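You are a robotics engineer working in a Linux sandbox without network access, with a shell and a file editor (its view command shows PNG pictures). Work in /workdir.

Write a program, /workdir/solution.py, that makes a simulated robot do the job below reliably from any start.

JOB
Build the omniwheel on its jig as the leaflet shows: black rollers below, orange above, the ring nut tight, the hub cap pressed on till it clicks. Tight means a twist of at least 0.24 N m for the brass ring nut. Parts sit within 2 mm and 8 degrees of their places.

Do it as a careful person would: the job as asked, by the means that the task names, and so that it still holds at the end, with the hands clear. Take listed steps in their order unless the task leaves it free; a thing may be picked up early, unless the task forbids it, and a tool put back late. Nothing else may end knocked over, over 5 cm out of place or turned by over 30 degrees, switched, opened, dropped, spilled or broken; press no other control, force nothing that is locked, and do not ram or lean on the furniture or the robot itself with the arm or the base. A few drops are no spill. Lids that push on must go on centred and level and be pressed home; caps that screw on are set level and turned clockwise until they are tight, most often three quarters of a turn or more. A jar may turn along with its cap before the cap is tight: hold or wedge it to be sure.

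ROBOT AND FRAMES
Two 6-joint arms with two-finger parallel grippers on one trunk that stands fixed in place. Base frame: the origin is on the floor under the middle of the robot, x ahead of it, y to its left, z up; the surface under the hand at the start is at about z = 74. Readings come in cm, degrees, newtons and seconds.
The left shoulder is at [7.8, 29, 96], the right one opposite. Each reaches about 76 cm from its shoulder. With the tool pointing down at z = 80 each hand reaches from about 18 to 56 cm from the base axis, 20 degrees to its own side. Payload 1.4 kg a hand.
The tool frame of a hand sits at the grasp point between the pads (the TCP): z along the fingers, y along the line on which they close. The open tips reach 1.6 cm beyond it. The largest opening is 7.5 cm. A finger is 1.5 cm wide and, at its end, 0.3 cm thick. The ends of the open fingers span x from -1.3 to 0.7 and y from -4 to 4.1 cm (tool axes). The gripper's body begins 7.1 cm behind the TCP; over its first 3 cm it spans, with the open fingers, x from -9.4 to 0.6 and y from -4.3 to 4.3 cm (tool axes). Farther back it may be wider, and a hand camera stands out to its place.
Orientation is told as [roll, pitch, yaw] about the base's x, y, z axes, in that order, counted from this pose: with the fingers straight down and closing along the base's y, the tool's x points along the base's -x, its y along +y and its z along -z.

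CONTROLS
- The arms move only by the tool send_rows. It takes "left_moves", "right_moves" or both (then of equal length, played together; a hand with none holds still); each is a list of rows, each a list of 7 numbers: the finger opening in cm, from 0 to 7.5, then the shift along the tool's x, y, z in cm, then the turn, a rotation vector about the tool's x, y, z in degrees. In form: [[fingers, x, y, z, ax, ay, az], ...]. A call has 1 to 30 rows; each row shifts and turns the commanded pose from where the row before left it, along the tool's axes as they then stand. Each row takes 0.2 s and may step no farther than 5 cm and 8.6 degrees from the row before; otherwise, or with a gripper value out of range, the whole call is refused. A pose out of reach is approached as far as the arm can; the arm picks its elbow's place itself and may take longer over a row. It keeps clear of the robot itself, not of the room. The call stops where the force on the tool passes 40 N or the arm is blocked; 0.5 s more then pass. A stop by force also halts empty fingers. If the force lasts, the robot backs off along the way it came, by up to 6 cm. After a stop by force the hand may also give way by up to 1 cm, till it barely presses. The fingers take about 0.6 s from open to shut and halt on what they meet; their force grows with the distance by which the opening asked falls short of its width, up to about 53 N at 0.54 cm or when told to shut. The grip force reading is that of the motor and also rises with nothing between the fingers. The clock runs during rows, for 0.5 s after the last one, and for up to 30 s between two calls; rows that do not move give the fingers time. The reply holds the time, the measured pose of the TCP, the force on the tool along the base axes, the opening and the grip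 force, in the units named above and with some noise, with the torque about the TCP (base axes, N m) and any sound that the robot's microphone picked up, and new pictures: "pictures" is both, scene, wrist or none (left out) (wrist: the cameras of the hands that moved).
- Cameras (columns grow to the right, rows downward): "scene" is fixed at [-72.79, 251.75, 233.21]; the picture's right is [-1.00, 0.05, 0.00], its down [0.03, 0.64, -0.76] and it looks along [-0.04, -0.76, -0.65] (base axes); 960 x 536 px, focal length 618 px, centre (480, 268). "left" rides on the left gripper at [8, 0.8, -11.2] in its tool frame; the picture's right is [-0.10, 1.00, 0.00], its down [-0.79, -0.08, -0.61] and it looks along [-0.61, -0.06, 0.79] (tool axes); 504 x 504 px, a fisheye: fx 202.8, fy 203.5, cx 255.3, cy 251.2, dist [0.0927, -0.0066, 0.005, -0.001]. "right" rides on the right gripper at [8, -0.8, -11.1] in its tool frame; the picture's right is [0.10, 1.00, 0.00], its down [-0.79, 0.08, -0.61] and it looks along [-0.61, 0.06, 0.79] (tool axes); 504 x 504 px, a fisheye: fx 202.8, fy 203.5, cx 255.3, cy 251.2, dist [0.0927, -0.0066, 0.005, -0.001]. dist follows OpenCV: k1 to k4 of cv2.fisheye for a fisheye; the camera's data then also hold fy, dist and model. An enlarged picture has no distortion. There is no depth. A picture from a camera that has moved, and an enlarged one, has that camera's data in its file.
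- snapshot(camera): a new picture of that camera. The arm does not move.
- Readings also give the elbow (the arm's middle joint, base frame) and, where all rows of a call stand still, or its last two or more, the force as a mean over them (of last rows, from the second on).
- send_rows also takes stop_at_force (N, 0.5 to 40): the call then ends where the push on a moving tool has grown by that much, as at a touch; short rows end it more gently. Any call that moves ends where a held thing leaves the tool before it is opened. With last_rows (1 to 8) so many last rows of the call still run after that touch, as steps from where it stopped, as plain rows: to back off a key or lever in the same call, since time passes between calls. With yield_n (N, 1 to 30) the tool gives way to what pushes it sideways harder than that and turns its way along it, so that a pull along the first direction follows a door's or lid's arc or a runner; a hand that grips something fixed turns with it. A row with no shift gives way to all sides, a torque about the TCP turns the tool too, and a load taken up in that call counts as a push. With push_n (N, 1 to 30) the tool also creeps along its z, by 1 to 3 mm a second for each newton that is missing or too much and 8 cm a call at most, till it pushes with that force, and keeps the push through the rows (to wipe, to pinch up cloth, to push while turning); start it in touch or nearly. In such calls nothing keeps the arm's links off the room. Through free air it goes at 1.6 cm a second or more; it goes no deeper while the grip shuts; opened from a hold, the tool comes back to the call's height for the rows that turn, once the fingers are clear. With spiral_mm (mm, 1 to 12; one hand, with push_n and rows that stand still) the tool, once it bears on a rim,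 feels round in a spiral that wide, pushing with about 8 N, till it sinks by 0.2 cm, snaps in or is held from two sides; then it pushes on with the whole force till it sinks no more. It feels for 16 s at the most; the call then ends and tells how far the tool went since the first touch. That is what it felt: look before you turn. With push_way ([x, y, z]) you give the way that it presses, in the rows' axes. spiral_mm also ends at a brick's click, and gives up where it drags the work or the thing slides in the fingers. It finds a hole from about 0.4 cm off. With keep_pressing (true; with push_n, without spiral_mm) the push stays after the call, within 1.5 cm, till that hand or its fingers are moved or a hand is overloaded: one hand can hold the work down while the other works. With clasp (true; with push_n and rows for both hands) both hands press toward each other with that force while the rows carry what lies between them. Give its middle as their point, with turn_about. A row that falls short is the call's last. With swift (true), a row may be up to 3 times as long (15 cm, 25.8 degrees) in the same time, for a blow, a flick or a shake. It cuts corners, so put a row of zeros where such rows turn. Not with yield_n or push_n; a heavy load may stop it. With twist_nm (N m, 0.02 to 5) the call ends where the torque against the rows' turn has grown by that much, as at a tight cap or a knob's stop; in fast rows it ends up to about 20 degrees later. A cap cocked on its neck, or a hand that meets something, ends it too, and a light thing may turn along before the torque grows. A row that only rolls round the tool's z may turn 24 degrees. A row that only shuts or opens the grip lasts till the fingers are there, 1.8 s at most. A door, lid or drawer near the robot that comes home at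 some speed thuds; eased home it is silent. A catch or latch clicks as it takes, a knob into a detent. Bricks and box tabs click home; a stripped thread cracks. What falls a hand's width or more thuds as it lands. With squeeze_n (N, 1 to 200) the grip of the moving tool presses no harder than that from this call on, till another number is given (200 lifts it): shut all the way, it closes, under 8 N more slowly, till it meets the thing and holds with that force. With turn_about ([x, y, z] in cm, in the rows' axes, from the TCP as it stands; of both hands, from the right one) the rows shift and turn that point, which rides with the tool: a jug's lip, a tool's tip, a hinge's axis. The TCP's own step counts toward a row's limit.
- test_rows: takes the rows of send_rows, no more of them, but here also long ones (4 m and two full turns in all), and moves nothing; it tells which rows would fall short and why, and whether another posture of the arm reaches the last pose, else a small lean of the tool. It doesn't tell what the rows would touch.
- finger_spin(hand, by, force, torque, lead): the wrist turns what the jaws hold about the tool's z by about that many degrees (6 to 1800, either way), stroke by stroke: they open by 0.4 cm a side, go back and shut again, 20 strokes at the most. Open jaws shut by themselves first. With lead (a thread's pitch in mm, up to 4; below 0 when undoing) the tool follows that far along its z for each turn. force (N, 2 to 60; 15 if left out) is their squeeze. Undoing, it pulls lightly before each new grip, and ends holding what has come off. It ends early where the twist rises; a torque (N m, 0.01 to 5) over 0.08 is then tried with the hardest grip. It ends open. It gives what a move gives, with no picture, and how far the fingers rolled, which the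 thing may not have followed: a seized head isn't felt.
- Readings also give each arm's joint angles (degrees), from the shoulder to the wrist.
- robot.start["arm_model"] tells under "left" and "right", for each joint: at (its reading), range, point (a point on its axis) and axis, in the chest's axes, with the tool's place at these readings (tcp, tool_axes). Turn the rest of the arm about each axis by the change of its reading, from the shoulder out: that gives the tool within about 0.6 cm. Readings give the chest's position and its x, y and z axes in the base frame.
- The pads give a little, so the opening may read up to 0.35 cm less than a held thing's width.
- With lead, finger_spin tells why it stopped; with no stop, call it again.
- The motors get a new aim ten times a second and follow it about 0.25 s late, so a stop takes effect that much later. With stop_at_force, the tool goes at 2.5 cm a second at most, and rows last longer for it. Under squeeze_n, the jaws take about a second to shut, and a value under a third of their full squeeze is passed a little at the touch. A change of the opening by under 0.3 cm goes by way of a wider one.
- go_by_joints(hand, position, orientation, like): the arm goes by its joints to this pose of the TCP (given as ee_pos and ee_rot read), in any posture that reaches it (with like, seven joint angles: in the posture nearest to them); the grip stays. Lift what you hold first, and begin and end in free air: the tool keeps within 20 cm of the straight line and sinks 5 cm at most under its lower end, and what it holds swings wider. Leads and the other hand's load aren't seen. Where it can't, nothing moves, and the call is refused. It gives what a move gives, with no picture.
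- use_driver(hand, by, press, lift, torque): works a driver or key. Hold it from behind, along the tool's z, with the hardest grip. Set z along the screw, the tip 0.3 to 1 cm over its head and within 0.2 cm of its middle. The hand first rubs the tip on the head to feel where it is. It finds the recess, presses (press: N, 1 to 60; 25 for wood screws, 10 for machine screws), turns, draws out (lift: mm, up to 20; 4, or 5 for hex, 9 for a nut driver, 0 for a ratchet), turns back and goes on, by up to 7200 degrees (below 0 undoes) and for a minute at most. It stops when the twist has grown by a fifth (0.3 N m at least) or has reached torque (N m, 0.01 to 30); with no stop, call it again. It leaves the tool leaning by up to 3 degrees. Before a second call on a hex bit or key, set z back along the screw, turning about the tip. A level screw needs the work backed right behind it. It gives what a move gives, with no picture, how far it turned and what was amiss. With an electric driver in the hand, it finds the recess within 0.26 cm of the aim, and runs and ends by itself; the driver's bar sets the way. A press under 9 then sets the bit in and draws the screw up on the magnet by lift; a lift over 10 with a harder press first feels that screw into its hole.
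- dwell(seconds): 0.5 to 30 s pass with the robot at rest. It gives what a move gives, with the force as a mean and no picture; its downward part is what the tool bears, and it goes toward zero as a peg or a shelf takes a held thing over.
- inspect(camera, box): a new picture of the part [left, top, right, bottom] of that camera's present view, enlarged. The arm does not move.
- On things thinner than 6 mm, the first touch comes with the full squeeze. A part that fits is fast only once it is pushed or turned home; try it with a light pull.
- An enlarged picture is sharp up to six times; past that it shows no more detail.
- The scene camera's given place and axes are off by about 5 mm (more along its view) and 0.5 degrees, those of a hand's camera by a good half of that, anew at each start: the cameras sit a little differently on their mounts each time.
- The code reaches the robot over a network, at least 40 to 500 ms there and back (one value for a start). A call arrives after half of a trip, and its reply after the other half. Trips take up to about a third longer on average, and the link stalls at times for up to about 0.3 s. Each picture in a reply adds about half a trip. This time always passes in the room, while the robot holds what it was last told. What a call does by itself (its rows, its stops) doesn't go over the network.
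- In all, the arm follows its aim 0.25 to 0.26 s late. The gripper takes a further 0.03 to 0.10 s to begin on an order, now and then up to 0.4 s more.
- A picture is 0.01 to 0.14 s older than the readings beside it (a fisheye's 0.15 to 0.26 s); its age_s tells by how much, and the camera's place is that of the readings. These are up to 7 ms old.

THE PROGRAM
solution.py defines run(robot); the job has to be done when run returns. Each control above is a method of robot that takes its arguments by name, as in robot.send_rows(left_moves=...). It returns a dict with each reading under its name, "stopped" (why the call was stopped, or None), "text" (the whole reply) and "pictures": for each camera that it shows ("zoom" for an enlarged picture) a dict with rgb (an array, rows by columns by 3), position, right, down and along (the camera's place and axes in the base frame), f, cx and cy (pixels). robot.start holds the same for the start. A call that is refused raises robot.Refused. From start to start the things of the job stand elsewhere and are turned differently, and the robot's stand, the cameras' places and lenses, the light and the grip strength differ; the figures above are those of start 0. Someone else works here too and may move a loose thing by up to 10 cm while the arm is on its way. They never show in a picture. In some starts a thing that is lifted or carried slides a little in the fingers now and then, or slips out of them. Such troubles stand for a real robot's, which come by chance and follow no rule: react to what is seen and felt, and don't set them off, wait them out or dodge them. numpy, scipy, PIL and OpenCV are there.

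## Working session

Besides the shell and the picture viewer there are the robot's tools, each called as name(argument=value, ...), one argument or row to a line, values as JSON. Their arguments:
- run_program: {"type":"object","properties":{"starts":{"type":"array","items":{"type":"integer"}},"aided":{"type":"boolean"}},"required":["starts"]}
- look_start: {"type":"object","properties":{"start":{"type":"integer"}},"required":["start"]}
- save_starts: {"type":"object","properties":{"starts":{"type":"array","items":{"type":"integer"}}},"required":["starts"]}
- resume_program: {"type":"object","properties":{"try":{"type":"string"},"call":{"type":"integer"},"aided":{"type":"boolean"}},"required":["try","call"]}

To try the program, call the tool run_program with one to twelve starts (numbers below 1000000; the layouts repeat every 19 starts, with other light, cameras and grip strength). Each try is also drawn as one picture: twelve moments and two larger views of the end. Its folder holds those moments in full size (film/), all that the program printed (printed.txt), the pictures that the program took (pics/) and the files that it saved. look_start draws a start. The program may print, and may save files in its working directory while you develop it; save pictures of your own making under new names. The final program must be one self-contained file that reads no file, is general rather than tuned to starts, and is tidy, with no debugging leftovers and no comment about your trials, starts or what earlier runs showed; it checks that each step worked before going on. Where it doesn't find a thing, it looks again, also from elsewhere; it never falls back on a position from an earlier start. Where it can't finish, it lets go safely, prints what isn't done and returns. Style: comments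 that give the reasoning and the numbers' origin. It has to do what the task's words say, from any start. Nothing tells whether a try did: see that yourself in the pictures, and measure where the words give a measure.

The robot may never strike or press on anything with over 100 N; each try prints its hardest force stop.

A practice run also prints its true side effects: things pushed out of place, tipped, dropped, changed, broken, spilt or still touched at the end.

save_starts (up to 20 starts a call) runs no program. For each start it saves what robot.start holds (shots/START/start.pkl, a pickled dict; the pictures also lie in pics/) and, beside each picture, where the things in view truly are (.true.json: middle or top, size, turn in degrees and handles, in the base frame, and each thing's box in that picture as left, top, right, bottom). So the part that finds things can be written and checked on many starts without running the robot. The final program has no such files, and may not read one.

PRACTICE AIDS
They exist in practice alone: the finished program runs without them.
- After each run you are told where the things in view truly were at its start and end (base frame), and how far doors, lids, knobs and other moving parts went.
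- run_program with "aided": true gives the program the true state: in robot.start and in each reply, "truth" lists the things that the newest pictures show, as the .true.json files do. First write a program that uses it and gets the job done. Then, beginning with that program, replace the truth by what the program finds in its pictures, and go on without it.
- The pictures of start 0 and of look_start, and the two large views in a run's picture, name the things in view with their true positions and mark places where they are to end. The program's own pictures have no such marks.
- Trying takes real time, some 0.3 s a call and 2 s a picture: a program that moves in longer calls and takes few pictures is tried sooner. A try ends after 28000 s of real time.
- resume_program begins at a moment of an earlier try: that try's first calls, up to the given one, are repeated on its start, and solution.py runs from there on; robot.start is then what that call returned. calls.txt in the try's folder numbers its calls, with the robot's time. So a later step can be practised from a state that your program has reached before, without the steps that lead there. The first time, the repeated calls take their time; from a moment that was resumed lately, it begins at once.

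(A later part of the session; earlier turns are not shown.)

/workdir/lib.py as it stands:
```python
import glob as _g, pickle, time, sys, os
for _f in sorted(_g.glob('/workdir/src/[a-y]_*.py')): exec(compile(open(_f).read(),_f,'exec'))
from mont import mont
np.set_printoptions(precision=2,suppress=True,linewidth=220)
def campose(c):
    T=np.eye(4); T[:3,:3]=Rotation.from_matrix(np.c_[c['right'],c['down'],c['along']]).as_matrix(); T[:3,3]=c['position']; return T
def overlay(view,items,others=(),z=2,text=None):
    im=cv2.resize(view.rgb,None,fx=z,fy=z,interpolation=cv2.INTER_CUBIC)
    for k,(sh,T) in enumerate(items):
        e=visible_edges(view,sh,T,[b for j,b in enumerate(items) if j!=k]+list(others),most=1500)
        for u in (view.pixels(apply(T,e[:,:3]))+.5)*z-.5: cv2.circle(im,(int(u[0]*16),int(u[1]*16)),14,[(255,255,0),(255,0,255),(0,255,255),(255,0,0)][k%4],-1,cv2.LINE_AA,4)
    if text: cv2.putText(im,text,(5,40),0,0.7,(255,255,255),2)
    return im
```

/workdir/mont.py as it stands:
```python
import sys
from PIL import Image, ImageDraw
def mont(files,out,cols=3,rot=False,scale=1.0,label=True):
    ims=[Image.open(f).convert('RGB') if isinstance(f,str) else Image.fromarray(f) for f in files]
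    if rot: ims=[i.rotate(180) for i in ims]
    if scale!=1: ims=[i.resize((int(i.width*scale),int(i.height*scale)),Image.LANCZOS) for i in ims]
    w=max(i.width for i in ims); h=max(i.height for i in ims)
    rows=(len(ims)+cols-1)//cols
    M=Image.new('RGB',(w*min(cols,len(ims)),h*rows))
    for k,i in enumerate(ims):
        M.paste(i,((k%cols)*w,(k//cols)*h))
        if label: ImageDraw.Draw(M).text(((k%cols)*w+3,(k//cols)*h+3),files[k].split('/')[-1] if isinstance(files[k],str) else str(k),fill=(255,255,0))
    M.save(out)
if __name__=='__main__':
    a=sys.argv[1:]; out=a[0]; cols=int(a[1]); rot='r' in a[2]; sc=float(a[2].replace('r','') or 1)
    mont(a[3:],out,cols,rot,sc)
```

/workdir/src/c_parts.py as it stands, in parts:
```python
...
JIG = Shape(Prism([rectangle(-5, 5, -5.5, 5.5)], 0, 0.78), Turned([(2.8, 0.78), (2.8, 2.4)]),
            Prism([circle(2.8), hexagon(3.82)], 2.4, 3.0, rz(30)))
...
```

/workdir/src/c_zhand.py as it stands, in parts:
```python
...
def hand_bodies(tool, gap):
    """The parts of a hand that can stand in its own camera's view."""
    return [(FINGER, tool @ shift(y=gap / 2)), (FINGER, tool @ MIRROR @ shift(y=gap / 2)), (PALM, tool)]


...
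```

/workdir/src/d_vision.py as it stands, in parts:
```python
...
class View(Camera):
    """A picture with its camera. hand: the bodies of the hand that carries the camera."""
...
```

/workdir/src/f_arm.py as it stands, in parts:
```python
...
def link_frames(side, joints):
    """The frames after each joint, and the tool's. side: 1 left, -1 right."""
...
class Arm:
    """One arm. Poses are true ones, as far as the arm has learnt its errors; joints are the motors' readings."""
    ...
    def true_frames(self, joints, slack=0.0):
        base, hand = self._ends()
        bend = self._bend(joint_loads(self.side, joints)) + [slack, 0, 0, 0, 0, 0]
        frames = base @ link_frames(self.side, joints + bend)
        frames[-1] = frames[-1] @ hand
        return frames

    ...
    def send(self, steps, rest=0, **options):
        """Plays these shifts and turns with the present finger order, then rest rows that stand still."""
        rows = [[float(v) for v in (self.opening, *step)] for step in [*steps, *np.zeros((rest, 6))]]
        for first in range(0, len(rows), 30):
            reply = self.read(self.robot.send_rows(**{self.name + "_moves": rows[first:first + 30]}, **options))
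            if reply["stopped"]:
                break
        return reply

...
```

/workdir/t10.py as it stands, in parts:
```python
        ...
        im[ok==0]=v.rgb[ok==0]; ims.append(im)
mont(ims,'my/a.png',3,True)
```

run_program(
  starts=[30,31,32,33,34,35,36,37,41],
)

```text
start 30: the program ran to its end; ended at 79 s after 44 calls; force stops 0; side effects: none; picture: runs/009_start30/film.png
truly, at the start (base frame, cm): wheel hub middle [39.2, 18.4, 78.2], turned 170.0 degrees; grey lower disc middle [64.6, 34.4, 74.6], turned -86.0 degrees; white middle disc middle [60.3, 19.4, 75.1], turned -86.0 degrees; blue top disc middle [58.7, -3.7, 75.3], turned -179.0 degrees; black barrel roller middle [55.6, 37.8, 75.0], turned -110.0 degrees; black barrel roller middle [70.1, 11.4, 75.0], turned -47.0 degrees; black barrel roller middle [47.0, 14.0, 75.8], turned 29.0 degrees; black barrel roller middle [39.0, 41.5, 75.0], turned 88.0 degrees; black barrel roller middle [56.0, 31.2, 75.0], turned -139.0 degrees; black barrel roller middle [64.5, 9.0, 75.0], turned -100.0 degrees; orange barrel roller middle [37.7, -10.6, 75.0], turned 159.0 degrees; orange barrel roller middle [62.0, -27.8, 75.0], turned 173.0 degrees; orange barrel roller middle [55.4, -21.9, 75.0], turned 102.0 degrees; orange barrel roller middle [58.3, 8.9, 75.0], turned -133.0 degrees; orange barrel roller middle [60.1, -12.8, 75.0], turned -90.0 degrees; brass ring nut middle [49.9, -25.1, 74.4], turned 95.0 degrees
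truly, at the end (base frame, cm): wheel hub middle [39.2, 18.4, 78.2], turned 170.0 degrees; grey lower disc middle [64.6, 34.4, 74.6], turned -86.0 degrees; white middle disc middle [60.3, 19.4, 75.1], turned -86.0 degrees; blue top disc middle [58.7, -3.7, 75.3], turned -179.0 degrees; black barrel roller middle [55.6, 37.8, 75.0], turned -110.0 degrees; black barrel roller middle [70.1, 11.4, 75.0], turned -47.0 degrees; black barrel roller middle [47.0, 14.0, 75.8], turned 29.0 degrees; black barrel roller middle [39.0, 41.5, 75.0], turned 88.0 degrees; black barrel roller middle [56.0, 31.2, 75.0], turned -139.0 degrees; black barrel roller middle [64.5, 9.0, 75.0], turned -100.0 degrees; orange barrel roller middle [37.7, -10.6, 75.0], turned 159.0 degrees; orange barrel roller middle [62.0, -27.8, 75.0], turned 173.0 degrees; orange barrel roller middle [55.4, -21.9, 75.0], turned 102.0 degrees; orange barrel roller middle [58.3, 8.9, 75.0], turned -133.0 degrees; orange barrel roller middle [60.1, -12.8, 75.0], turned -90.0 degrees; brass ring nut middle [49.9, -25.1, 74.4], turned 95.0 degrees
left fingers 0.79 [-0.16 -0.06 -0.22 -0.24 -0.18  0.02]
jig 0.75 [46.66 10.71 73.02] [ 0.    0.   -0.98  0.72  3.18 -0.02]
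 cal 0.77 472 [ 0.44 -0.28  0.11 -0.94 -0.02 -0.24]
 cal 0.75 530 [-0.07 -0.07 -0.27  0.43  0.34 -0.11]
 cal 0.71 529 [-0.11 -0.15  0.05  0.26  0.73 -0.17]
 cal 0.68 495 [-0.06 -0.04 -0.   -0.29  0.03  0.04]
unreachable (46, 16, 102, 33, -18) [19.99 63.21 13.51 72.31 89.86  2.25]
unreachable (47, 36, 102, 30, 8) [-5.88 63.8  13.51 75.02 90.17  2.18]
 cal 0.74 530 [ 0.02  0.02  0.    0.23 -0.38  0.15]
[-2.7  -0.18  0.15  0.24 -1.03  1.29 -0.    0.41  0.11 -2.12 -0.09 -1.3   0.    0.03  0.    0.4   1.26  0.    0.06 -0.02 -0.03 -0.05 -0.33  0.02]
right fingers 0.84 [ 0.3   0.07 -0.05 -0.23 -0.23  0.26]
jig 0.82 [44.33  7.6  71.12] [-2.33 -3.12 -2.88 -2.73  8.32 -0.06]
 cal 0.72 480 [ 0.52  0.41  0.62  0.95 -0.05 -0.01]
unreachable [28.29 74.29 14.46 81.6  61.91  4.01]
 cal 0.68 466 [-0.47 -0.03 -0.13 -0.44  0.39  0.12]
 cal 0.68 500 [-0.1  -0.09 -0.08 -0.13 -0.08  0.06]
unreachable (46, 16, 102, 33, -18) [17.25 63.73 14.37 76.21 88.38  0.04]
unreachable (47, 36, 102, 30, 8) [-8.22 63.8  14.37 79.09 89.11  0.25]
 cal 0.11 499 [ 2.85  4.04  0.23  1.19 -1.89  1.05]
[-3.3  -0.51 -0.04  0.29 -1.31  2.04  0.    0.14 -0.66 -6.12  2.03  1.08  0.    0.06  0.01  0.23  1.44  0.02  0.08 -0.05 -0.01  0.15 -0.35  0.04]
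clock 77.9 cpu 5 wait 79

start 31: the program ran to its end; ended at 78 s after 44 calls; force stops 0; side effects: none; picture: runs/009_start31/film.png
truly, at the start (base frame, cm): wheel hub middle [37.5, 15.1, 78.2], turned -14.0 degrees; grey lower disc middle [71.2, 33.6, 74.6], turned 165.0 degrees; white middle disc middle [67.4, 16.8, 75.1], turned -87.0 degrees; blue top disc middle [71.3, -4.0, 75.3], turned 151.0 degrees; black barrel roller middle [45.9, 7.8, 75.0], turned 157.0 degrees; black barrel roller middle [51.7, -4.5, 75.0], turned 39.0 degrees; black barrel roller middle [69.1, 7.4, 75.0], turned -35.0 degrees; black barrel roller middle [43.4, 14.8, 75.0], turned -89.0 degrees; black barrel roller middle [59.5, -3.1, 75.0], turned -162.0 degrees; black barrel roller middle [40.5, 23.1, 75.0], turned 40.0 degrees; orange barrel roller middle [45.5, -0.7, 75.0], turned -54.0 degrees; orange barrel roller middle [65.6, -20.6, 75.0], turned -80.0 degrees; orange barrel roller middle [44.1, -15.3, 75.0], turned -68.0 degrees; orange barrel roller middle [47.9, -32.0, 75.0], turned 12.0 degrees; orange barrel roller middle [56.7, -30.6, 75.0], turned 54.0 degrees; orange barrel roller middle [38.5, -18.8, 75.0], turned -99.0 degrees
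truly, at the end (base frame, cm): wheel hub middle [37.5, 15.1, 78.2], turned -14.0 degrees; grey lower disc middle [71.2, 33.6, 74.6], turned 165.0 degrees; white middle disc middle [67.4, 16.8, 75.1], turned -87.0 degrees; blue top disc middle [71.3, -4.0, 75.3], turned 151.0 degrees; black barrel roller middle [45.9, 7.8, 75.0], turned 157.0 degrees; black barrel roller middle [51.7, -4.5, 75.0], turned 39.0 degrees; black barrel roller middle [69.1, 7.4, 75.0], turned -35.0 degrees; black barrel roller middle [43.4, 14.8, 75.0], turned -89.0 degrees; black barrel roller middle [59.5, -3.1, 75.0], turned -162.0 degrees; black barrel roller middle [40.5, 23.1, 75.0], turned 40.0 degrees; orange barrel roller middle [45.5, -0.7, 75.0], turned -54.0 degrees; orange barrel roller middle [65.6, -20.6, 75.0], turned -80.0 degrees; orange barrel roller middle [44.1, -15.3, 75.0], turned -68.0 degrees; orange barrel roller middle [47.9, -32.0, 75.0], turned 12.0 degrees; orange barrel roller middle [56.7, -30.6, 75.0], turned 54.0 degrees; orange barrel roller middle [38.5, -18.8, 75.0], turned -99.0 degrees
left fingers 0.83 [ 0.22 -0.07 -0.18  0.05 -0.59  0.26]
jig 0.69 [53.24  3.61 74.33] [ 0.    0.    0.33 -2.15 -1.5  -0.03]
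 cal 0.65 472 [-0.24 -0.02  0.07 -0.92  0.81 -0.24]
 cal 0.62 529 [-0.18 -0.08 -0.27  0.7   0.4   0.42]
 cal 0.67 481 [-0.09  0.16  0.08  1.13  0.84 -0.06]
 cal 0.56 497 [ 0.14 -0.16 -0.01 -0.06 -0.27  0.24]
 cal 0.66 521 [ 0.54  0.27  0.19  0.04  0.01 -0.13]
[ 1.18 -1.9  -0.27  0.1  -0.25  0.44 -0.   -0.31 -0.26  3.2   0.84 -0.83  0.    0.04  0.01  0.59  0.97 -0.    0.07 -0.02 -0.02  0.1  -0.36  0.02]
right fingers 0.85 [-0.3   0.07  0.44  0.1  -0.36  0.01]
jig 0.65 [50.52  3.17 71.61] [-2.72 -0.44 -2.39 -2.82  5.48  0.65]
 cal 0.66 473 [0.6  0.07 0.38 1.18 0.65 0.01]
unreachable [23.11 73.95 14.71 78.65 64.6   7.05]
 cal 0.63 466 [-0.23  0.2  -0.03 -0.42  0.19  0.34]
 cal 0.6 497 [-0.08 -0.05 -0.12  0.05 -0.57 -0.16]
unreachable (46, 16, 102, 33, -18) [21.09 63.   14.73 74.13 91.02  2.14]
 cal 0.12 502 [ 2.51  4.69 -0.66  2.27 -0.3   4.09]
[-2.   -1.73  0.62  0.3   0.11  0.29  0.    0.88 -1.   -4.86  1.28  0.51  0.    0.01  0.01  0.61  1.44  0.02  0.07 -0.03  0.01 -0.21 -0.56  0.02]
clock 77.0 cpu 5 wait 73

start 32: the program ran to its end; ended at 70 s after 44 calls; force stops 0; side effects: none; picture: runs/009_start32/film.png
truly, at the start (base frame, cm): wheel hub middle [36.8, 13.4, 78.2], turned -46.0 degrees; grey lower disc middle [61.7, 38.0, 74.6], turned -160.0 degrees; white middle disc middle [59.5, 16.0, 75.1], turned 5.0 degrees; blue top disc middle [60.4, -3.3, 75.3], turned -81.0 degrees; black barrel roller middle [30.1, 15.2, 75.0], turned 131.0 degrees; black barrel roller middle [40.0, 22.3, 75.0], turned 101.0 degrees; black barrel roller middle [44.4, 19.6, 75.0], turned -86.0 degrees; black barrel roller middle [38.6, 27.7, 75.0], turned 27.0 degrees; black barrel roller middle [39.1, -2.0, 75.0], turned 83.0 degrees; orange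 barrel roller middle [69.3, 7.4, 75.0], turned -131.0 degrees; orange barrel roller middle [41.4, 5.9, 75.0], turned -80.0 degrees; orange barrel roller middle [70.7, -0.7, 75.0], turned 117.0 degrees; orange barrel roller middle [47.9, -14.1, 76.0], turned -44.0 degrees; orange barrel roller middle [39.3, -19.8, 75.0], turned -78.0 degrees; orange barrel roller middle [38.2, -7.6, 75.0], turned -67.0 degrees; brass ring nut middle [38.6, 6.7, 74.4], turned -22.0 degrees
truly, at the end (base frame, cm): wheel hub middle [36.8, 13.4, 78.2], turned -46.0 degrees; grey lower disc middle [61.7, 38.0, 74.6], turned -160.0 degrees; white middle disc middle [59.5, 16.0, 75.1], turned 5.0 degrees; blue top disc middle [60.4, -3.3, 75.3], turned -81.0 degrees; black barrel roller middle [30.1, 15.2, 75.0], turned 131.0 degrees; black barrel roller middle [40.0, 22.3, 75.0], turned 101.0 degrees; black barrel roller middle [44.4, 19.6, 75.0], turned -86.0 degrees; black barrel roller middle [38.6, 27.7, 75.0], turned 27.0 degrees; black barrel roller middle [39.1, -2.0, 75.0], turned 83.0 degrees; black barrel roller middle [80.6, 30.2, 75.0], turned 126.0 degrees; orange barrel roller middle [69.3, 7.4, 75.0], turned -131.0 degrees; orange barrel roller middle [41.4, 5.9, 75.0], turned -80.0 degrees; orange barrel roller middle [70.7, -0.7, 75.0], turned 117.0 degrees; orange barrel roller middle [47.9, -14.1, 76.0], turned -44.0 degrees; orange barrel roller middle [39.3, -19.8, 75.0], turned -78.0 degrees; orange barrel roller middle [38.2, -7.6, 75.0], turned -67.0 degrees
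left fingers 0.8 [-0.02 -0.06  0.08 -0.27 -0.58  0.27]
jig 0.77 [47.78 10.21 73.51] [ 0.    0.   -0.49  1.6   0.7  -0.01]
 cal 0.76 518 [-0.33  0.03  0.08 -1.27  0.66 -0.14]
 cal 0.79 529 [ 0.11 -0.04 -0.08 -0.39 -0.39 -0.04]
 cal 0.72 529 [-0.1  -0.07  0.04  0.08  0.6  -0.12]
 cal 0.62 449 [-0.01 -0.03 -0.02 -0.3   0.15 -0.06]
 cal 0.79 522 [-0.16 -0.14 -0.09  0.05 -0.41 -0.11]
[ 0.13  1.46 -0.12  0.12 -0.54 -1.18  0.    0.48 -0.36  0.48 -0.27  1.55  0.   -0.02 -0.    0.37  1.07 -0.    0.07 -0.02  0.    0.05 -0.46  0.  ]
right fingers 0.84 [-0.17  0.02  0.03 -0.02 -0.53  0.08]
jig 0.8 [48.39 10.42 73.68] [ 0.61  0.21 -0.32  0.02 -0.18  0.16]
 cal 0.74 480 [-0.47  0.36  0.43  1.34 -0.07 -0.01]
unreachable [31.35 73.05 14.16 74.78 65.4   6.83]
 cal 0.75 465 [-0.1   0.09  0.12 -0.43 -0.07  0.06]
 cal 0.71 500 [-0.04 -0.02 -0.01 -0.25  0.09 -0.07]
 cal 0.75 500 [ 0.32  0.17 -0.21 -0.19 -0.49  0.  ]
[-1.08  1.06  0.38 -0.15 -1.14 -2.17 -0.    1.63 -0.89  1.33 -1.35 -1.65  0.    0.03  0.01  0.29  1.36  0.02  0.12  0.04 -0.02 -0.11 -0.42 -0.04]
clock 69.8 cpu 5 wait 96

start 33: the program ran to its end; ended at 62 s after 44 calls; force stops 0; side effects: none; picture: runs/009_start33/film.png
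truly, at the start (base frame, cm): wheel hub middle [62.7, -23.7, 78.2], turned -18.0 degrees; grey lower disc middle [65.0, 39.6, 74.6], turned 107.0 degrees; white middle disc middle [65.3, 14.1, 75.1], turned -76.0 degrees; blue top disc middle [63.1, -1.8, 75.3], turned -28.0 degrees; black barrel roller middle [47.6, 39.7, 75.0], turned -43.0 degrees; black barrel roller middle [45.1, 31.9, 75.4], turned -73.0 degrees; black barrel roller middle [39.0, 10.8, 75.0], turned 172.0 degrees; black barrel roller middle [55.2, 18.9, 75.0], turned -138.0 degrees; black barrel roller middle [39.3, 19.8, 75.0], turned -55.0 degrees; black barrel roller middle [33.2, 18.0, 75.0], turned -140.0 degrees; orange barrel roller middle [53.2, 2.6, 75.0], turned -14.0 degrees; orange barrel roller middle [34.1, -18.6, 75.0], turned 49.0 degrees; orange barrel roller middle [57.3, -12.1, 75.0], turned -85.0 degrees; orange barrel roller middle [32.9, 11.2, 75.0], turned -115.0 degrees; orange barrel roller middle [33.2, -10.5, 75.0], turned -17.0 degrees; orange barrel roller middle [53.0, -22.4, 75.0], turned 160.0 degrees
truly, at the end (base frame, cm): wheel hub middle [62.7, -23.7, 78.2], turned -18.0 degrees; grey lower disc middle [65.0, 39.6, 74.6], turned 107.0 degrees; white middle disc middle [65.3, 14.1, 75.1], turned -76.0 degrees; blue top disc middle [63.1, -1.8, 75.3], turned -28.0 degrees; black barrel roller middle [47.6, 39.7, 75.0], turned -43.0 degrees; black barrel roller middle [45.1, 31.9, 75.4], turned -73.0 degrees; black barrel roller middle [39.0, 10.8, 75.0], turned 172.0 degrees; black barrel roller middle [55.2, 18.9, 75.0], turned -138.0 degrees; black barrel roller middle [39.3, 19.8, 75.0], turned -55.0 degrees; black barrel roller middle [33.2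, 18.0, 75.0], turned -140.0 degrees; orange barrel roller middle [53.2, 2.6, 75.0], turned -14.0 degrees; orange barrel roller middle [34.1, -18.6, 75.0], turned 49.0 degrees; orange barrel roller middle [57.3, -12.1, 75.0], turned -85.0 degrees; orange barrel roller middle [32.9, 11.2, 75.0], turned -115.0 degrees; orange barrel roller middle [33.2, -10.5, 75.0], turned -17.0 degrees; orange barrel roller middle [53.0, -22.4, 75.0], turned 160.0 degrees
left fingers 0.85 [ 0.1   0.14  0.28 -0.28 -0.67  0.08]
jig 0.75 [48.03  9.1  73.89] [ 0.    0.   -0.11 -1.02 -0.58 -0.  ]
 cal 0.74 473 [ 0.34  0.04  0.28 -1.07 -0.79 -0.15]
 cal 0.78 530 [ 0.02  0.05 -0.2   0.13 -0.18 -0.02]
 cal 0.69 481 [-0.14 -0.06 -0.02  0.06  0.37 -0.21]
 cal 0.63 496 [-0.13  0.07  0.01 -0.17 -0.    0.02]
 cal 0.77 530 [-0.01 -0.08 -0.09  0.08 -0.29  0.  ]
[ 0.02 -2.54 -0.08 -0.14 -0.46  2.43 -0.    0.62 -0.19  2.49 -0.38 -2.49  0.   -0.01 -0.01  0.32  1.27  0.02  0.06  0.02  0.   -0.16 -0.34  0.  ]
right fingers 0.82 [ 0.17 -0.06 -0.1  -0.14 -0.    0.12]
jig 0.78 [47.35  8.58 72.31] [-0.68 -0.52 -1.69 -2.33  2.82 -4.21]
 cal 0.71 480 [ 0.18  0.17  0.27  0.71  0.51 -0.06]
unreachable [30.72 73.18 14.14 77.42 67.56 11.29]
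 cal 0.73 466 [ 0.25  0.37  0.27 -0.27 -0.33 -0.01]
 cal 0.67 498 [ 0.04 -0.02 -0.04 -0.15 -0.12 -0.21]
 cal 0.72 503 [ 0.48  0.36 -0.22  0.11 -0.48 -0.09]
[ 0.05 -2.69  0.94 -0.58 -0.22  0.98  0.    1.65 -1.06 -2.93 -2.16 -2.52  0.   -0.02  0.01  0.33  1.34  0.01  0.09  0.13 -0.   -0.26 -0.41 -0.1 ]
clock 62.2 cpu 5 wait 64

start 34: the program ran to its end; ended at 70 s after 46 calls; force stops 0; side effects: none; picture: runs/009_start34/film.png
truly, at the start (base frame, cm): wheel hub middle [33.6, 23.0, 78.2], turned -96.0 degrees; grey lower disc middle [65.9, 34.4, 74.6], turned 71.0 degrees; white middle disc middle [65.9, 18.9, 75.1], turned -161.0 degrees; blue top disc middle [59.4, -12.5, 75.3], turned 47.0 degrees; black barrel roller middle [30.0, 29.1, 75.0], turned 142.0 degrees; black barrel roller middle [54.9, 12.8, 75.0], turned -31.0 degrees; black barrel roller middle [38.8, 32.2, 75.0], turned 99.0 degrees; black barrel roller middle [36.5, 3.8, 75.0], turned -17.0 degrees; black barrel roller middle [31.4, 4.2, 75.0], turned 10.0 degrees; orange barrel roller middle [52.2, -32.6, 75.0], turned 103.0 degrees; orange barrel roller middle [59.7, -23.9, 75.0], turned 115.0 degrees; orange barrel roller middle [57.2, 7.3, 75.0], turned 121.0 degrees; orange barrel roller middle [54.1, -23.0, 75.0], turned 20.0 degrees; orange barrel roller middle [26.7, -3.4, 75.9], turned -91.0 degrees; orange barrel roller middle [38.7, 9.4, 75.0], turned 66.0 degrees; brass ring nut middle [26.5, -2.1, 74.4], turned 178.0 degrees
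truly, at the end (base frame, cm): wheel hub middle [33.6, 23.0, 78.2], turned -96.0 degrees; grey lower disc middle [65.9, 34.4, 74.6], turned 71.0 degrees; white middle disc middle [65.9, 18.9, 75.1], turned -161.0 degrees; blue top disc middle [59.4, -12.5, 75.3], turned 47.0 degrees; black barrel roller middle [30.0, 29.1, 75.0], turned 142.0 degrees; black barrel roller middle [54.9, 12.8, 75.0], turned -31.0 degrees; black barrel roller middle [38.8, 32.2, 75.0], turned 99.0 degrees; black barrel roller middle [36.5, 3.8, 75.0], turned -17.0 degrees; black barrel roller middle [31.4, 4.2, 75.0], turned 10.0 degrees; orange barrel roller middle [52.2, -32.6, 75.0], turned 103.0 degrees; orange barrel roller middle [59.7, -23.9, 75.0], turned 115.0 degrees; orange barrel roller middle [57.2, 7.3, 75.0], turned 121.0 degrees; orange barrel roller middle [54.1, -23.0, 75.0], turned 20.0 degrees; orange barrel roller middle [26.7, -3.4, 75.9], turned -91.0 degrees; orange barrel roller middle [38.7, 9.4, 75.0], turned 66.0 degrees; brass ring nut middle [26.5, -2.1, 74.4], turned 178.0 degrees
left fingers 0.77 [ 0.16  0.14  0.2  -0.17 -0.44 -0.05]
jig 0.77 [46.55  5.59 72.92] [ 0.    0.   -1.08  0.21  3.65 -0.01]
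 cal 0.79 474 [ 0.28 -0.11  0.12 -0.41 -0.1   0.07]
 cal 0.74 529 [ 0.05  0.   -0.17  0.31 -0.02  0.04]
 cal 0.74 471 [ 0.02 -0.11  0.13  0.57  0.11 -0.02]
 cal 0.63 497 [ 0.    0.04 -0.03  0.05 -0.25  0.3 ]
unreachable (46, 16, 102, 33, -18) [19.08 63.55 13.95 71.66 89.37  1.64]
unreachable (47, 36, 102, 30, 8) [-6.91 62.46 16.56 73.27 89.48  1.57]
 cal 0.77 531 [ 0.5   0.01  0.13  0.2  -0.89  0.04]
[-2.59  0.4   0.23 -0.27 -0.34 -0.09  0.    0.84 -0.13 -1.93  1.32 -0.66  0.   -0.04 -0.02  0.19  1.33 -0.    0.09 -0.04  0.   -0.07 -0.32  0.03]
right fingers 0.8 [-0.18  0.33  0.3  -0.2  -0.16  0.11]
jig 0.8 [47.55  4.97 73.5 ] [ 1.   -0.62 -0.5  -1.14 -0.46  2.83]
 cal 0.75 480 [-0.13  0.08  0.13  0.82 -0.08 -0.06]
 cal 0.76 525 [ 0.22  0.05  0.02 -0.3  -0.16 -0.04]
 cal 0.74 466 [ 0.06  0.38  0.2  -0.13 -0.12  0.08]
 cal 0.71 499 [-0.01 -0.07  0.02 -0.19 -0.2  -0.26]
 cal 0.8 505 [ 0.25  0.2  -0.19  0.01 -0.55  0.12]
[-1.54  0.38  0.57 -0.11 -0.44 -0.79 -0.    1.45 -0.85  0.72 -0.73  2.43  0.    0.01  0.01  0.39  1.05  0.02  0.14  0.1   0.04 -0.1  -0.33 -0.05]
clock 69.4 cpu 5 wait 100

start 35: the program ran to its end; ended at 80 s after 46 calls; force stops 0; side effects: none; picture: runs/009_start35/film.png
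truly, at the start (base frame, cm): wheel hub middle [47.1, -7.4, 78.2], turned 74.0 degrees; grey lower disc middle [62.4, 27.6, 74.6], turned 155.0 degrees; white middle disc middle [65.2, 12.9, 75.1], turned -23.0 degrees; blue top disc middle [65.3, -10.2, 75.3], turned 84.0 degrees; black barrel roller middle [55.2, 9.5, 75.0], turned -40.0 degrees; black barrel roller middle [32.6, 2.8, 75.0], turned 25.0 degrees; black barrel roller middle [42.8, 9.8, 75.0], turned -62.0 degrees; black barrel roller middle [36.9, 15.5, 75.0], turned -48.0 degrees; black barrel roller middle [30.9, 23.4, 75.0], turned -125.0 degrees; black barrel roller middle [38.9, 27.3, 75.0], turned -18.0 degrees; orange barrel roller middle [30.1, -9.8, 75.0], turned 108.0 degrees; orange barrel roller middle [65.6, 1.7, 75.0], turned 96.0 degrees; orange barrel roller middle [51.1, -30.9, 75.0], turned -156.0 degrees; orange barrel roller middle [57.3, -12.2, 75.0], turned 94.0 degrees; orange barrel roller middle [43.6, -0.4, 75.8], turned -28.0 degrees; orange barrel roller middle [56.1, -6.6, 75.0], turned 48.0 degrees
truly, at the end (base frame, cm): wheel hub middle [47.1, -7.4, 78.2], turned 74.0 degrees; grey lower disc middle [62.4, 27.6, 74.6], turned 155.0 degrees; white middle disc middle [65.2, 12.9, 75.1], turned -23.0 degrees; blue top disc middle [65.3, -10.2, 75.3], turned 84.0 degrees; black barrel roller middle [55.2, 9.5, 75.0], turned -40.0 degrees; black barrel roller middle [32.6, 2.8, 75.0], turned 25.0 degrees; black barrel roller middle [42.8, 9.8, 75.0], turned -62.0 degrees; black barrel roller middle [36.9, 15.5, 75.0], turned -48.0 degrees; black barrel roller middle [30.9, 23.4, 75.0], turned -125.0 degrees; black barrel roller middle [38.9, 27.3, 75.0], turned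 -18.0 degrees; orange barrel roller middle [30.1, -9.8, 75.0], turned 108.0 degrees; orange barrel roller middle [65.6, 1.7, 75.0], turned 96.0 degrees; orange barrel roller middle [51.1, -30.9, 75.0], turned -156.0 degrees; orange barrel roller middle [57.3, -12.2, 75.0], turned 94.0 degrees; orange barrel roller middle [43.6, -0.4, 75.8], turned -28.0 degrees; orange barrel roller middle [56.1, -6.6, 75.0], turned 48.0 degrees
left fingers 0.79 [ 0.02 -0.02 -0.08 -0.14 -0.46 -0.12]
jig 0.74 [46.87  1.06 72.76] [ 0.    0.   -1.24  0.6   3.94 -0.03]
 cal 0.69 480 [ 0.25 -0.58  0.34 -0.54 -0.92 -0.26]
 cal 0.68 530 [-0.24  0.02 -0.07  1.08  1.   -0.08]
 cal 0.72 466 [-0.03 -0.16  0.15  0.08  0.06 -0.01]
 cal 0.64 498 [-0.03 -0.03 -0.04 -0.04 -0.04  0.25]
unreachable (46, 16, 102, 33, -18) [20.62 63.54 14.01 72.12 89.97  3.05]
unreachable (47, 36, 102, 30, 8) [-4.5  64.42 14.01 74.53 90.89  3.5 ]
 cal 0.31 513 [ 1.72  0.05  1.13  0.14 -3.66  0.12]
[-4.3  -1.8   0.2   0.39 -1.16  4.2  -0.    0.35 -0.34 -3.07 -1.47 -3.94  0.    0.06  0.02  0.81  1.14 -0.01  0.05 -0.03  0.02 -0.02 -0.29  0.04]
right fingers 0.75 [-0.06 -0.03  0.87 -0.32 -0.45  0.19]
jig 0.64 [47.68 -0.33 73.32] [ 0.81 -1.39 -0.68 -1.6  -0.18 -0.72]
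 cal 0.71 472 [-0.11 -0.07  0.12  0.27  0.67 -0.07]
 cal 0.63 528 [ 0.14 -0.06 -0.17  0.08 -0.54 -0.02]
 cal 0.66 467 [ 0.11  0.12  0.08 -0.37 -0.2  -0.04]
 cal 0.62 496 [ 0.02  0.05 -0.07 -0.19 -0.2  -0.09]
 cal 0.61 520 [ 0.06  0.07  0.06 -0.24 -0.51 -0.03]
[ 0.78 -1.65  0.21  0.05 -0.45  2.93  0.    0.77 -0.39  0.33 -0.78  2.64  0.   -0.    0.01  0.73  1.22  0.01  0.08  0.    0.   -0.11 -0.41  0.01]
clock 79.3 cpu 5 wait 67

start 36: the program ran to its end; ended at 17 s after 13 calls; force stops 0; side effects: none; picture: runs/009_start36/film.png
truly, at the start (base frame, cm): wheel hub middle [47.6, 7.6, 78.2], turned 174.0 degrees; grey lower disc middle [71.9, 34.3, 74.6], turned 10.0 degrees; white middle disc middle [63.0, 11.0, 75.1], turned -86.0 degrees; blue top disc middle [62.6, -1.9, 75.3], turned -172.0 degrees; black barrel roller middle [30.0, 11.0, 75.0], turned -109.0 degrees; black barrel roller middle [62.6, 21.5, 75.0], turned 130.0 degrees; black barrel roller middle [61.9, 29.0, 75.0], turned 165.0 degrees; black barrel roller middle [37.6, -5.6, 75.0], turned 138.0 degrees; black barrel roller middle [36.3, 5.6, 75.0], turned 162.0 degrees; black barrel roller middle [45.8, -9.6, 75.0], turned 69.0 degrees; orange barrel roller middle [34.4, 0.0, 75.0], turned -43.0 degrees; orange barrel roller middle [53.2, -8.5, 75.0], turned 80.0 degrees; orange barrel roller middle [29.2, -1.7, 75.0], turned -5.0 degrees; orange barrel roller middle [51.2, -30.7, 75.0], turned -130.0 degrees; orange barrel roller middle [43.4, -2.1, 75.8], turned -97.0 degrees; orange barrel roller middle [39.3, -32.5, 75.0], turned -87.0 degrees
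truly, at the end (base frame, cm): wheel hub middle [47.6, 7.6, 78.2], turned 174.0 degrees; grey lower disc middle [71.9, 34.3, 74.6], turned 10.0 degrees; white middle disc middle [63.0, 11.0, 75.1], turned -86.0 degrees; blue top disc middle [62.6, -1.9, 75.3], turned -172.0 degrees; black barrel roller middle [30.0, 11.0, 75.0], turned -109.0 degrees; black barrel roller middle [62.6, 21.5, 75.0], turned 130.0 degrees; black barrel roller middle [61.9, 29.0, 75.0], turned 165.0 degrees; black barrel roller middle [37.6, -5.6, 75.0], turned 138.0 degrees; black barrel roller middle [36.3, 5.6, 75.0], turned 162.0 degrees; black barrel roller middle [45.8, -9.6, 75.0], turned 69.0 degrees; orange barrel roller middle [34.4, 0.0, 75.0], turned -43.0 degrees; orange barrel roller middle [53.2, -8.5, 75.0], turned 80.0 degrees; orange barrel roller middle [29.2, -1.7, 75.0], turned -5.0 degrees; orange barrel roller middle [51.2, -30.7, 75.0], turned -130.0 degrees; orange barrel roller middle [43.4, -2.1, 75.8], turned -97.0 degrees; orange barrel roller middle [39.3, -32.5, 75.0], turned -87.0 degrees
left fingers 0.83 [ 0.31  0.18 -0.46 -0.23 -0.43  0.01]
jig 0.19 [ 54.89 -65.18  71.66] [ 0.    0.   -2.34  2.69  1.6   0.02]
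unreachable [ 63.39  80.5   13.4   65.64 106.76  69.97]
unreachable [56.37 80.35 13.41 68.56 68.85 12.89]
unreachable [ 64.75  80.66  13.4   65.31  82.11 -68.76]
unreachable [ 67.84  81.99  13.39  44.52 104.7  -11.62]
unreachable (46, 16, 102, 33, -18) [21.63 60.52 13.42 74.47 93.34  2.49]
Traceback (most recent call last):
  File "solution.py", line 849, in run
    try: main(robot)
         ~~~~^^^^^^^
  File "solution.py", line 890, in main
    if k == 2: cal()
               ~~~^^
  File "solution.py", line 880, in cal
    f = fit_pose(v, JIG, Q[0], [1, 1, 1, 2, 2, 2], reach=.3); print(' cal', round(f.support, 2), f.count, difference(jig, f.pose))
                         ~^^^
IndexError: list index out of range

start 37: the program ran to its end; ended at 17 s after 13 calls; force stops 0; side effects: none; picture: runs/009_start37/film.png
truly, at the start (base frame, cm): wheel hub middle [59.3, -19.1, 78.2], turned 114.0 degrees; grey lower disc middle [72.6, 29.8, 74.6], turned -130.0 degrees; white middle disc middle [67.2, 13.3, 75.1], turned -70.0 degrees; blue top disc middle [64.6, -8.0, 75.3], turned 85.0 degrees; black barrel roller middle [48.3, 24.0, 75.4], turned 82.0 degrees; black barrel roller middle [37.9, -1.4, 75.0], turned -159.0 degrees; black barrel roller middle [53.0, 7.7, 75.0], turned 47.0 degrees; black barrel roller middle [29.9, 3.9, 75.0], turned -45.0 degrees; black barrel roller middle [56.6, 2.4, 75.0], turned -142.0 degrees; black barrel roller middle [38.8, 13.0, 75.0], turned -78.0 degrees; orange barrel roller middle [46.8, -9.7, 75.0], turned 155.0 degrees; orange barrel roller middle [35.3, -9.4, 75.0], turned 82.0 degrees; orange barrel roller middle [39.8, 4.9, 75.0], turned -69.0 degrees; orange barrel roller middle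 [39.6, -31.8, 75.0], turned -48.0 degrees; brass ring nut middle [57.2, -30.6, 74.4], turned -114.0 degrees; red hub cap middle [47.8, -38.6, 74.6], turned -21.0 degrees
truly, at the end (base frame, cm): wheel hub middle [59.3, -19.1, 78.2], turned 114.0 degrees; grey lower disc middle [72.6, 29.8, 74.6], turned -130.0 degrees; white middle disc middle [67.2, 13.3, 75.1], turned -70.0 degrees; blue top disc middle [64.6, -8.0, 75.3], turned 85.0 degrees; black barrel roller middle [48.3, 24.0, 75.4], turned 82.0 degrees; black barrel roller middle [37.9, -1.4, 75.0], turned -159.0 degrees; black barrel roller middle [53.0, 7.7, 75.0], turned 47.0 degrees; black barrel roller middle [29.9, 3.9, 75.0], turned -45.0 degrees; black barrel roller middle [56.6, 2.4, 75.0], turned -142.0 degrees; black barrel roller middle [38.8, 13.0, 75.0], turned -78.0 degrees; orange barrel roller middle [67.1, -31.2, 75.0], turned 164.0 degrees; orange barrel roller middle [46.8, -9.7, 75.0], turned 155.0 degrees; orange barrel roller middle [35.3, -9.4, 75.0], turned 82.0 degrees; orange barrel roller middle [70.3, -16.8, 75.0], turned -49.0 degrees; orange barrel roller middle [39.8, 4.9, 75.0], turned -69.0 degrees; orange barrel roller middle [39.6, -31.8, 75.0], turned -48.0 degrees
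left fingers 0.85 [ 0.51 -0.15 -0.09  0.25 -0.2  -0.22]
jig 0.22 [ 53.06 -65.94  72.62] [ 0.    0.   -1.38  0.32  1.78  0.01]
unreachable [ 63.4   81.91  13.76  62.79 104.34  69.83]
unreachable [56.43 81.68 13.77 65.77 66.41 12.82]
unreachable [ 64.73  82.13  13.76  62.42  79.63 -68.91]
unreachable [ 67.93  83.57  13.75  41.53 102.33 -11.64]
Traceback (most recent call last):
  File "solution.py", line 849, in run
    try: main(robot)
         ~~~~^^^^^^^
  File "solution.py", line 890, in main
    if k == 2: cal()
               ~~~^^
  File "solution.py", line 880, in cal
    f = fit_pose(v, JIG, Q[0], [1, 1, 1, 2, 2, 2], reach=.3); print(' cal', round(f.support, 2), f.count, difference(jig, f.pose))
                         ~^^^
IndexError: list index out of range

start 41: the program ran to its end; ended at 63 s after 44 calls; force stops 0; side effects: none; picture: runs/009_start41/film.png
truly, at the start (base frame, cm): wheel hub middle [61.0, 13.0, 78.2], turned -123.0 degrees; grey lower disc middle [69.4, 39.4, 74.6], turned 130.0 degrees; white middle disc middle [61.0, 22.8, 75.1], turned -98.0 degrees; blue top disc middle [37.5, -25.2, 75.3], turned 18.0 degrees; black barrel roller middle [48.7, 5.2, 75.8], turned 129.0 degrees; black barrel roller middle [40.9, 27.5, 75.4], turned -37.0 degrees; black barrel roller middle [52.4, 9.9, 75.8], turned -154.0 degrees; black barrel roller middle [29.7, 30.8, 75.0], turned -28.0 degrees; black barrel roller middle [41.2, 33.1, 75.1], turned -177.0 degrees; black barrel roller middle [63.1, 2.4, 75.0], turned 100.0 degrees; orange barrel roller middle [67.3, 9.5, 75.0], turned 68.0 degrees; orange barrel roller middle [57.7, 3.6, 75.0], turned 15.0 degrees; orange barrel roller middle [35.9, 7.9, 75.0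], turned 116.0 degrees; orange barrel roller middle [66.3, -3.8, 75.0], turned -28.0 degrees; orange barrel roller middle [36.6, -15.4, 75.0], turned -121.0 degrees; orange barrel roller middle [39.8, -2.7, 75.0], turned 149.0 degrees
truly, at the end (base frame, cm): wheel hub middle [61.0, 13.0, 78.2], turned -123.0 degrees; grey lower disc middle [69.4, 39.4, 74.6], turned 130.0 degrees; white middle disc middle [61.0, 22.8, 75.1], turned -98.0 degrees; blue top disc middle [37.5, -25.2, 75.3], turned 18.0 degrees; black barrel roller middle [48.7, 5.2, 75.8], turned 129.0 degrees; black barrel roller middle [40.9, 27.5, 75.4], turned -37.0 degrees; black barrel roller middle [52.4, 9.9, 75.8], turned -154.0 degrees; black barrel roller middle [29.7, 30.8, 75.0], turned -28.0 degrees; black barrel roller middle [41.2, 33.1, 75.1], turned -177.0 degrees; orange barrel roller middle [67.3, 9.5, 75.0], turned 68.0 degrees; orange barrel roller middle [57.7, 3.6, 75.0], turned 15.0 degrees; orange barrel roller middle [35.9, 7.9, 75.0], turned 116.0 degrees; orange barrel roller middle [66.3, -3.8, 75.0], turned -28.0 degrees; orange barrel roller middle [36.6, -15.4, 75.0], turned -121.0 degrees; orange barrel roller middle [39.8, -2.7, 75.0], turned 149.0 degrees; brass ring nut middle [59.6, -26.1, 74.4], turned 39.0 degrees
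left fingers 0.85 [-0.15  0.15  0.49 -0.01 -0.31  0.12]
jig 0.72 [47.31  9.38 73.52] [ 0.    0.   -0.48 -1.1   1.17  0.01]
 cal 0.73 473 [ 0.35  0.05  0.17 -1.23 -0.55 -0.14]
 cal 0.71 530 [-0.03 -0.05 -0.21  0.33  0.24 -0.04]
 cal 0.69 529 [-0.07 -0.09  0.03  0.24  0.67 -0.15]
 cal 0.61 496 [-0.07 -0.   -0.05 -0.31 -0.08 -0.03]
 cal 0.73 530 [-0.05 -0.04 -0.12  0.18 -0.31 -0.02]
[-1.18 -2.12  0.01 -0.09 -0.76  1.86 -0.    0.65 -0.35  0.85  0.58 -2.26  0.    0.02  0.    0.44  1.21  0.01  0.08 -0.04 -0.01 -0.16 -0.36  0.04]
right fingers 0.81 [-0.31  0.36 -0.33 -0.22 -0.69  0.23]
jig 0.78 [47.19  9.64 73.04] [-0.12  0.26 -0.96 -1.78 -0.16  1.19]
 cal 0.71 481 [ 0.4   0.03  0.3   0.54  0.55 -0.18]
unreachable [31.64 72.46 13.94 75.51 66.51  6.21]
 cal 0.7 466 [ 0.07  0.27  0.21 -0.21 -0.33  0.1 ]
 cal 0.68 499 [-0.05 -0.14  0.08 -0.23 -0.19 -0.37]
 cal 0.74 502 [ 0.23  0.21 -0.19 -0.04 -0.62  0.02]
[ 0.02 -2.22  0.54 -0.47 -0.58  0.79  0.    1.9  -1.48  0.51 -1.32  2.59  0.   -0.01  0.    0.31  1.48  0.02  0.09  0.03 -0.01 -0.11 -0.33 -0.  ]
clock 62.9 cpu 5 wait 93
```

```bash
cd /workdir; cat >> lib.py <<'EOF'
class _R: start=pickle.load(open('/workdir/shots/0/start.pkl','rb'))
def load_run(d):
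    L=pickle.load(open(d+'/log.pkl','rb')); A={}; V=[]; jig=None
    for e in L:
        if e[0]=='arm': a=A[e[1]]=Arm(_R,e[1]); a.errors,a.mount,a.sightings,jig=e[2:]
    for e in L:
        if e[0]=='view' and e[2] in A:
            a=A[e[2]]; T=a.true_frames(e[4],e[5])[-1]; v=View(e[3],T@a.mount,hand_bodies(T,e[6])); v.tag=e[1]; v.arm=a; v.q=e[4]; v.slack=e[5]; V.append(v)
    return L,A,V,jig
EOF
python3 - <<'EOF'
from lib import *
ims=[]
for st in (30,31):
    L,A,V,jig=load_run('runs/009_start%d'%st)
    v=[v for v in V if v.tag=='jig'][-1]; ims.append(overlay(v,[(JIG,jig)],z=1))
    for e in L[-16:]:
        if e[0]=='call' and e[2]=='send_rows': print(e[1],len(e[3]['right_moves']),e[4]['clock'],e[4]['right_joint angles'],e[4]['right_ee_pos'],link_frames(-1,np.delete(e[4]['right_joint angles'],2))[-1][:3,3],e[4]['text'][:60].replace('\n',' '))
        if e[0]=='view': print('   view',e[4])
mont(ims,'my/a.png',2,True)
EOF
```

```text
   view [ 50.    40.88  84.95  20.69 101.27 -10.28]
36 11 67.2 [17.0, 61.9, 0.0, 22.2, 73.9, 88.5, 0.2] [57.47, -13.79, 93.0] [ 57.47 -13.79  93.  ] clock: 67.2 left_ee_pos: [24.4, 41.23, 97.64] left_ee_rot: [
   view [17.15 61.2  21.98 73.76 88.56  0.19]
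38 9 70.3 [-8.5, 54.6, 0.0, 27.1, 68.7, 87.7, 1.0] [60.46, -37.44, 97.73] [ 60.44 -37.38  97.71] clock: 70.3 left_ee_pos: [24.4, 41.21, 97.64] left_ee_rot: [
   view [-8.43 55.16 27.15 69.56 87.71  0.94]
40 8 73.8 [-8.5, 23.3, 0.0, 86.3, 69.6, 88.3, 2.0] [39.19, -34.3, 93.59] [ 39.2  -34.31  93.6 ] clock: 73.8 left_ee_pos: [24.42, 41.22, 97.64] left_ee_rot: 
   view [-8.52 23.6  85.92 70.3  88.26  1.97]
   view [-8.5  23.58 85.93 70.46 88.27  2.  ]
43 10 77.9 [35.1, 35.4, 0.0, 73.0, 74.2, 87.1, 0.7] [35.69, -8.02, 91.7] [35.72 -8.02 91.7 ] clock: 77.9 left_ee_pos: [24.42, 41.21, 97.64] left_ee_rot: 
   view [35.18 35.67 72.57 74.44 87.1   0.79]
   view [ 45.3   43.96  79.62  21.19 105.37  -8.04]
36 9 66.3 [21.0, 58.3, 0.0, 26.1, 68.6, 91.3, 2.5] [57.64, -10.36, 94.86] [ 57.65 -10.37  94.83] clock: 66.3 left_ee_pos: [22.44, 44.73, 98.2] left_ee_rot: [
   view [21.05 57.87 26.87 68.15 91.4   2.39]
38 10 69.7 [-5.1, 60.8, 0.0, 16.9, 75.9, 89.9, 2.7] [60.25, -34.62, 96.43] [ 60.26 -34.61  96.48] clock: 69.7 left_ee_pos: [22.44, 44.73, 98.2] left_ee_rot: [
   view [-5.11 59.3  20.   74.36 89.93  2.65]
40 9 72.8 [-5.1, 20.2, 0.0, 89.8, 65.8, 89.7, 4.1] [39.52, -32.63, 93.74] [ 39.48 -32.58  93.75] clock: 72.8 left_ee_pos: [22.43, 44.73, 98.2] left_ee_rot: [
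   view [-5.14 20.64 89.73 66.49 89.76  4.06]
   view [-5.14 20.62 89.75 66.58 89.76  4.06]
43 11 77.0 [39.3, 33.6, 0.0, 76.1, 70.3, 89.6, 4.0] [34.6, -6.0, 91.35] [34.6  -6.04 91.35] clock: 77.0 left_ee_pos: [22.42, 44.73, 98.19] left_ee_rot: 
   view [39.38 33.55 76.22 70.26 89.61  4.04]
```

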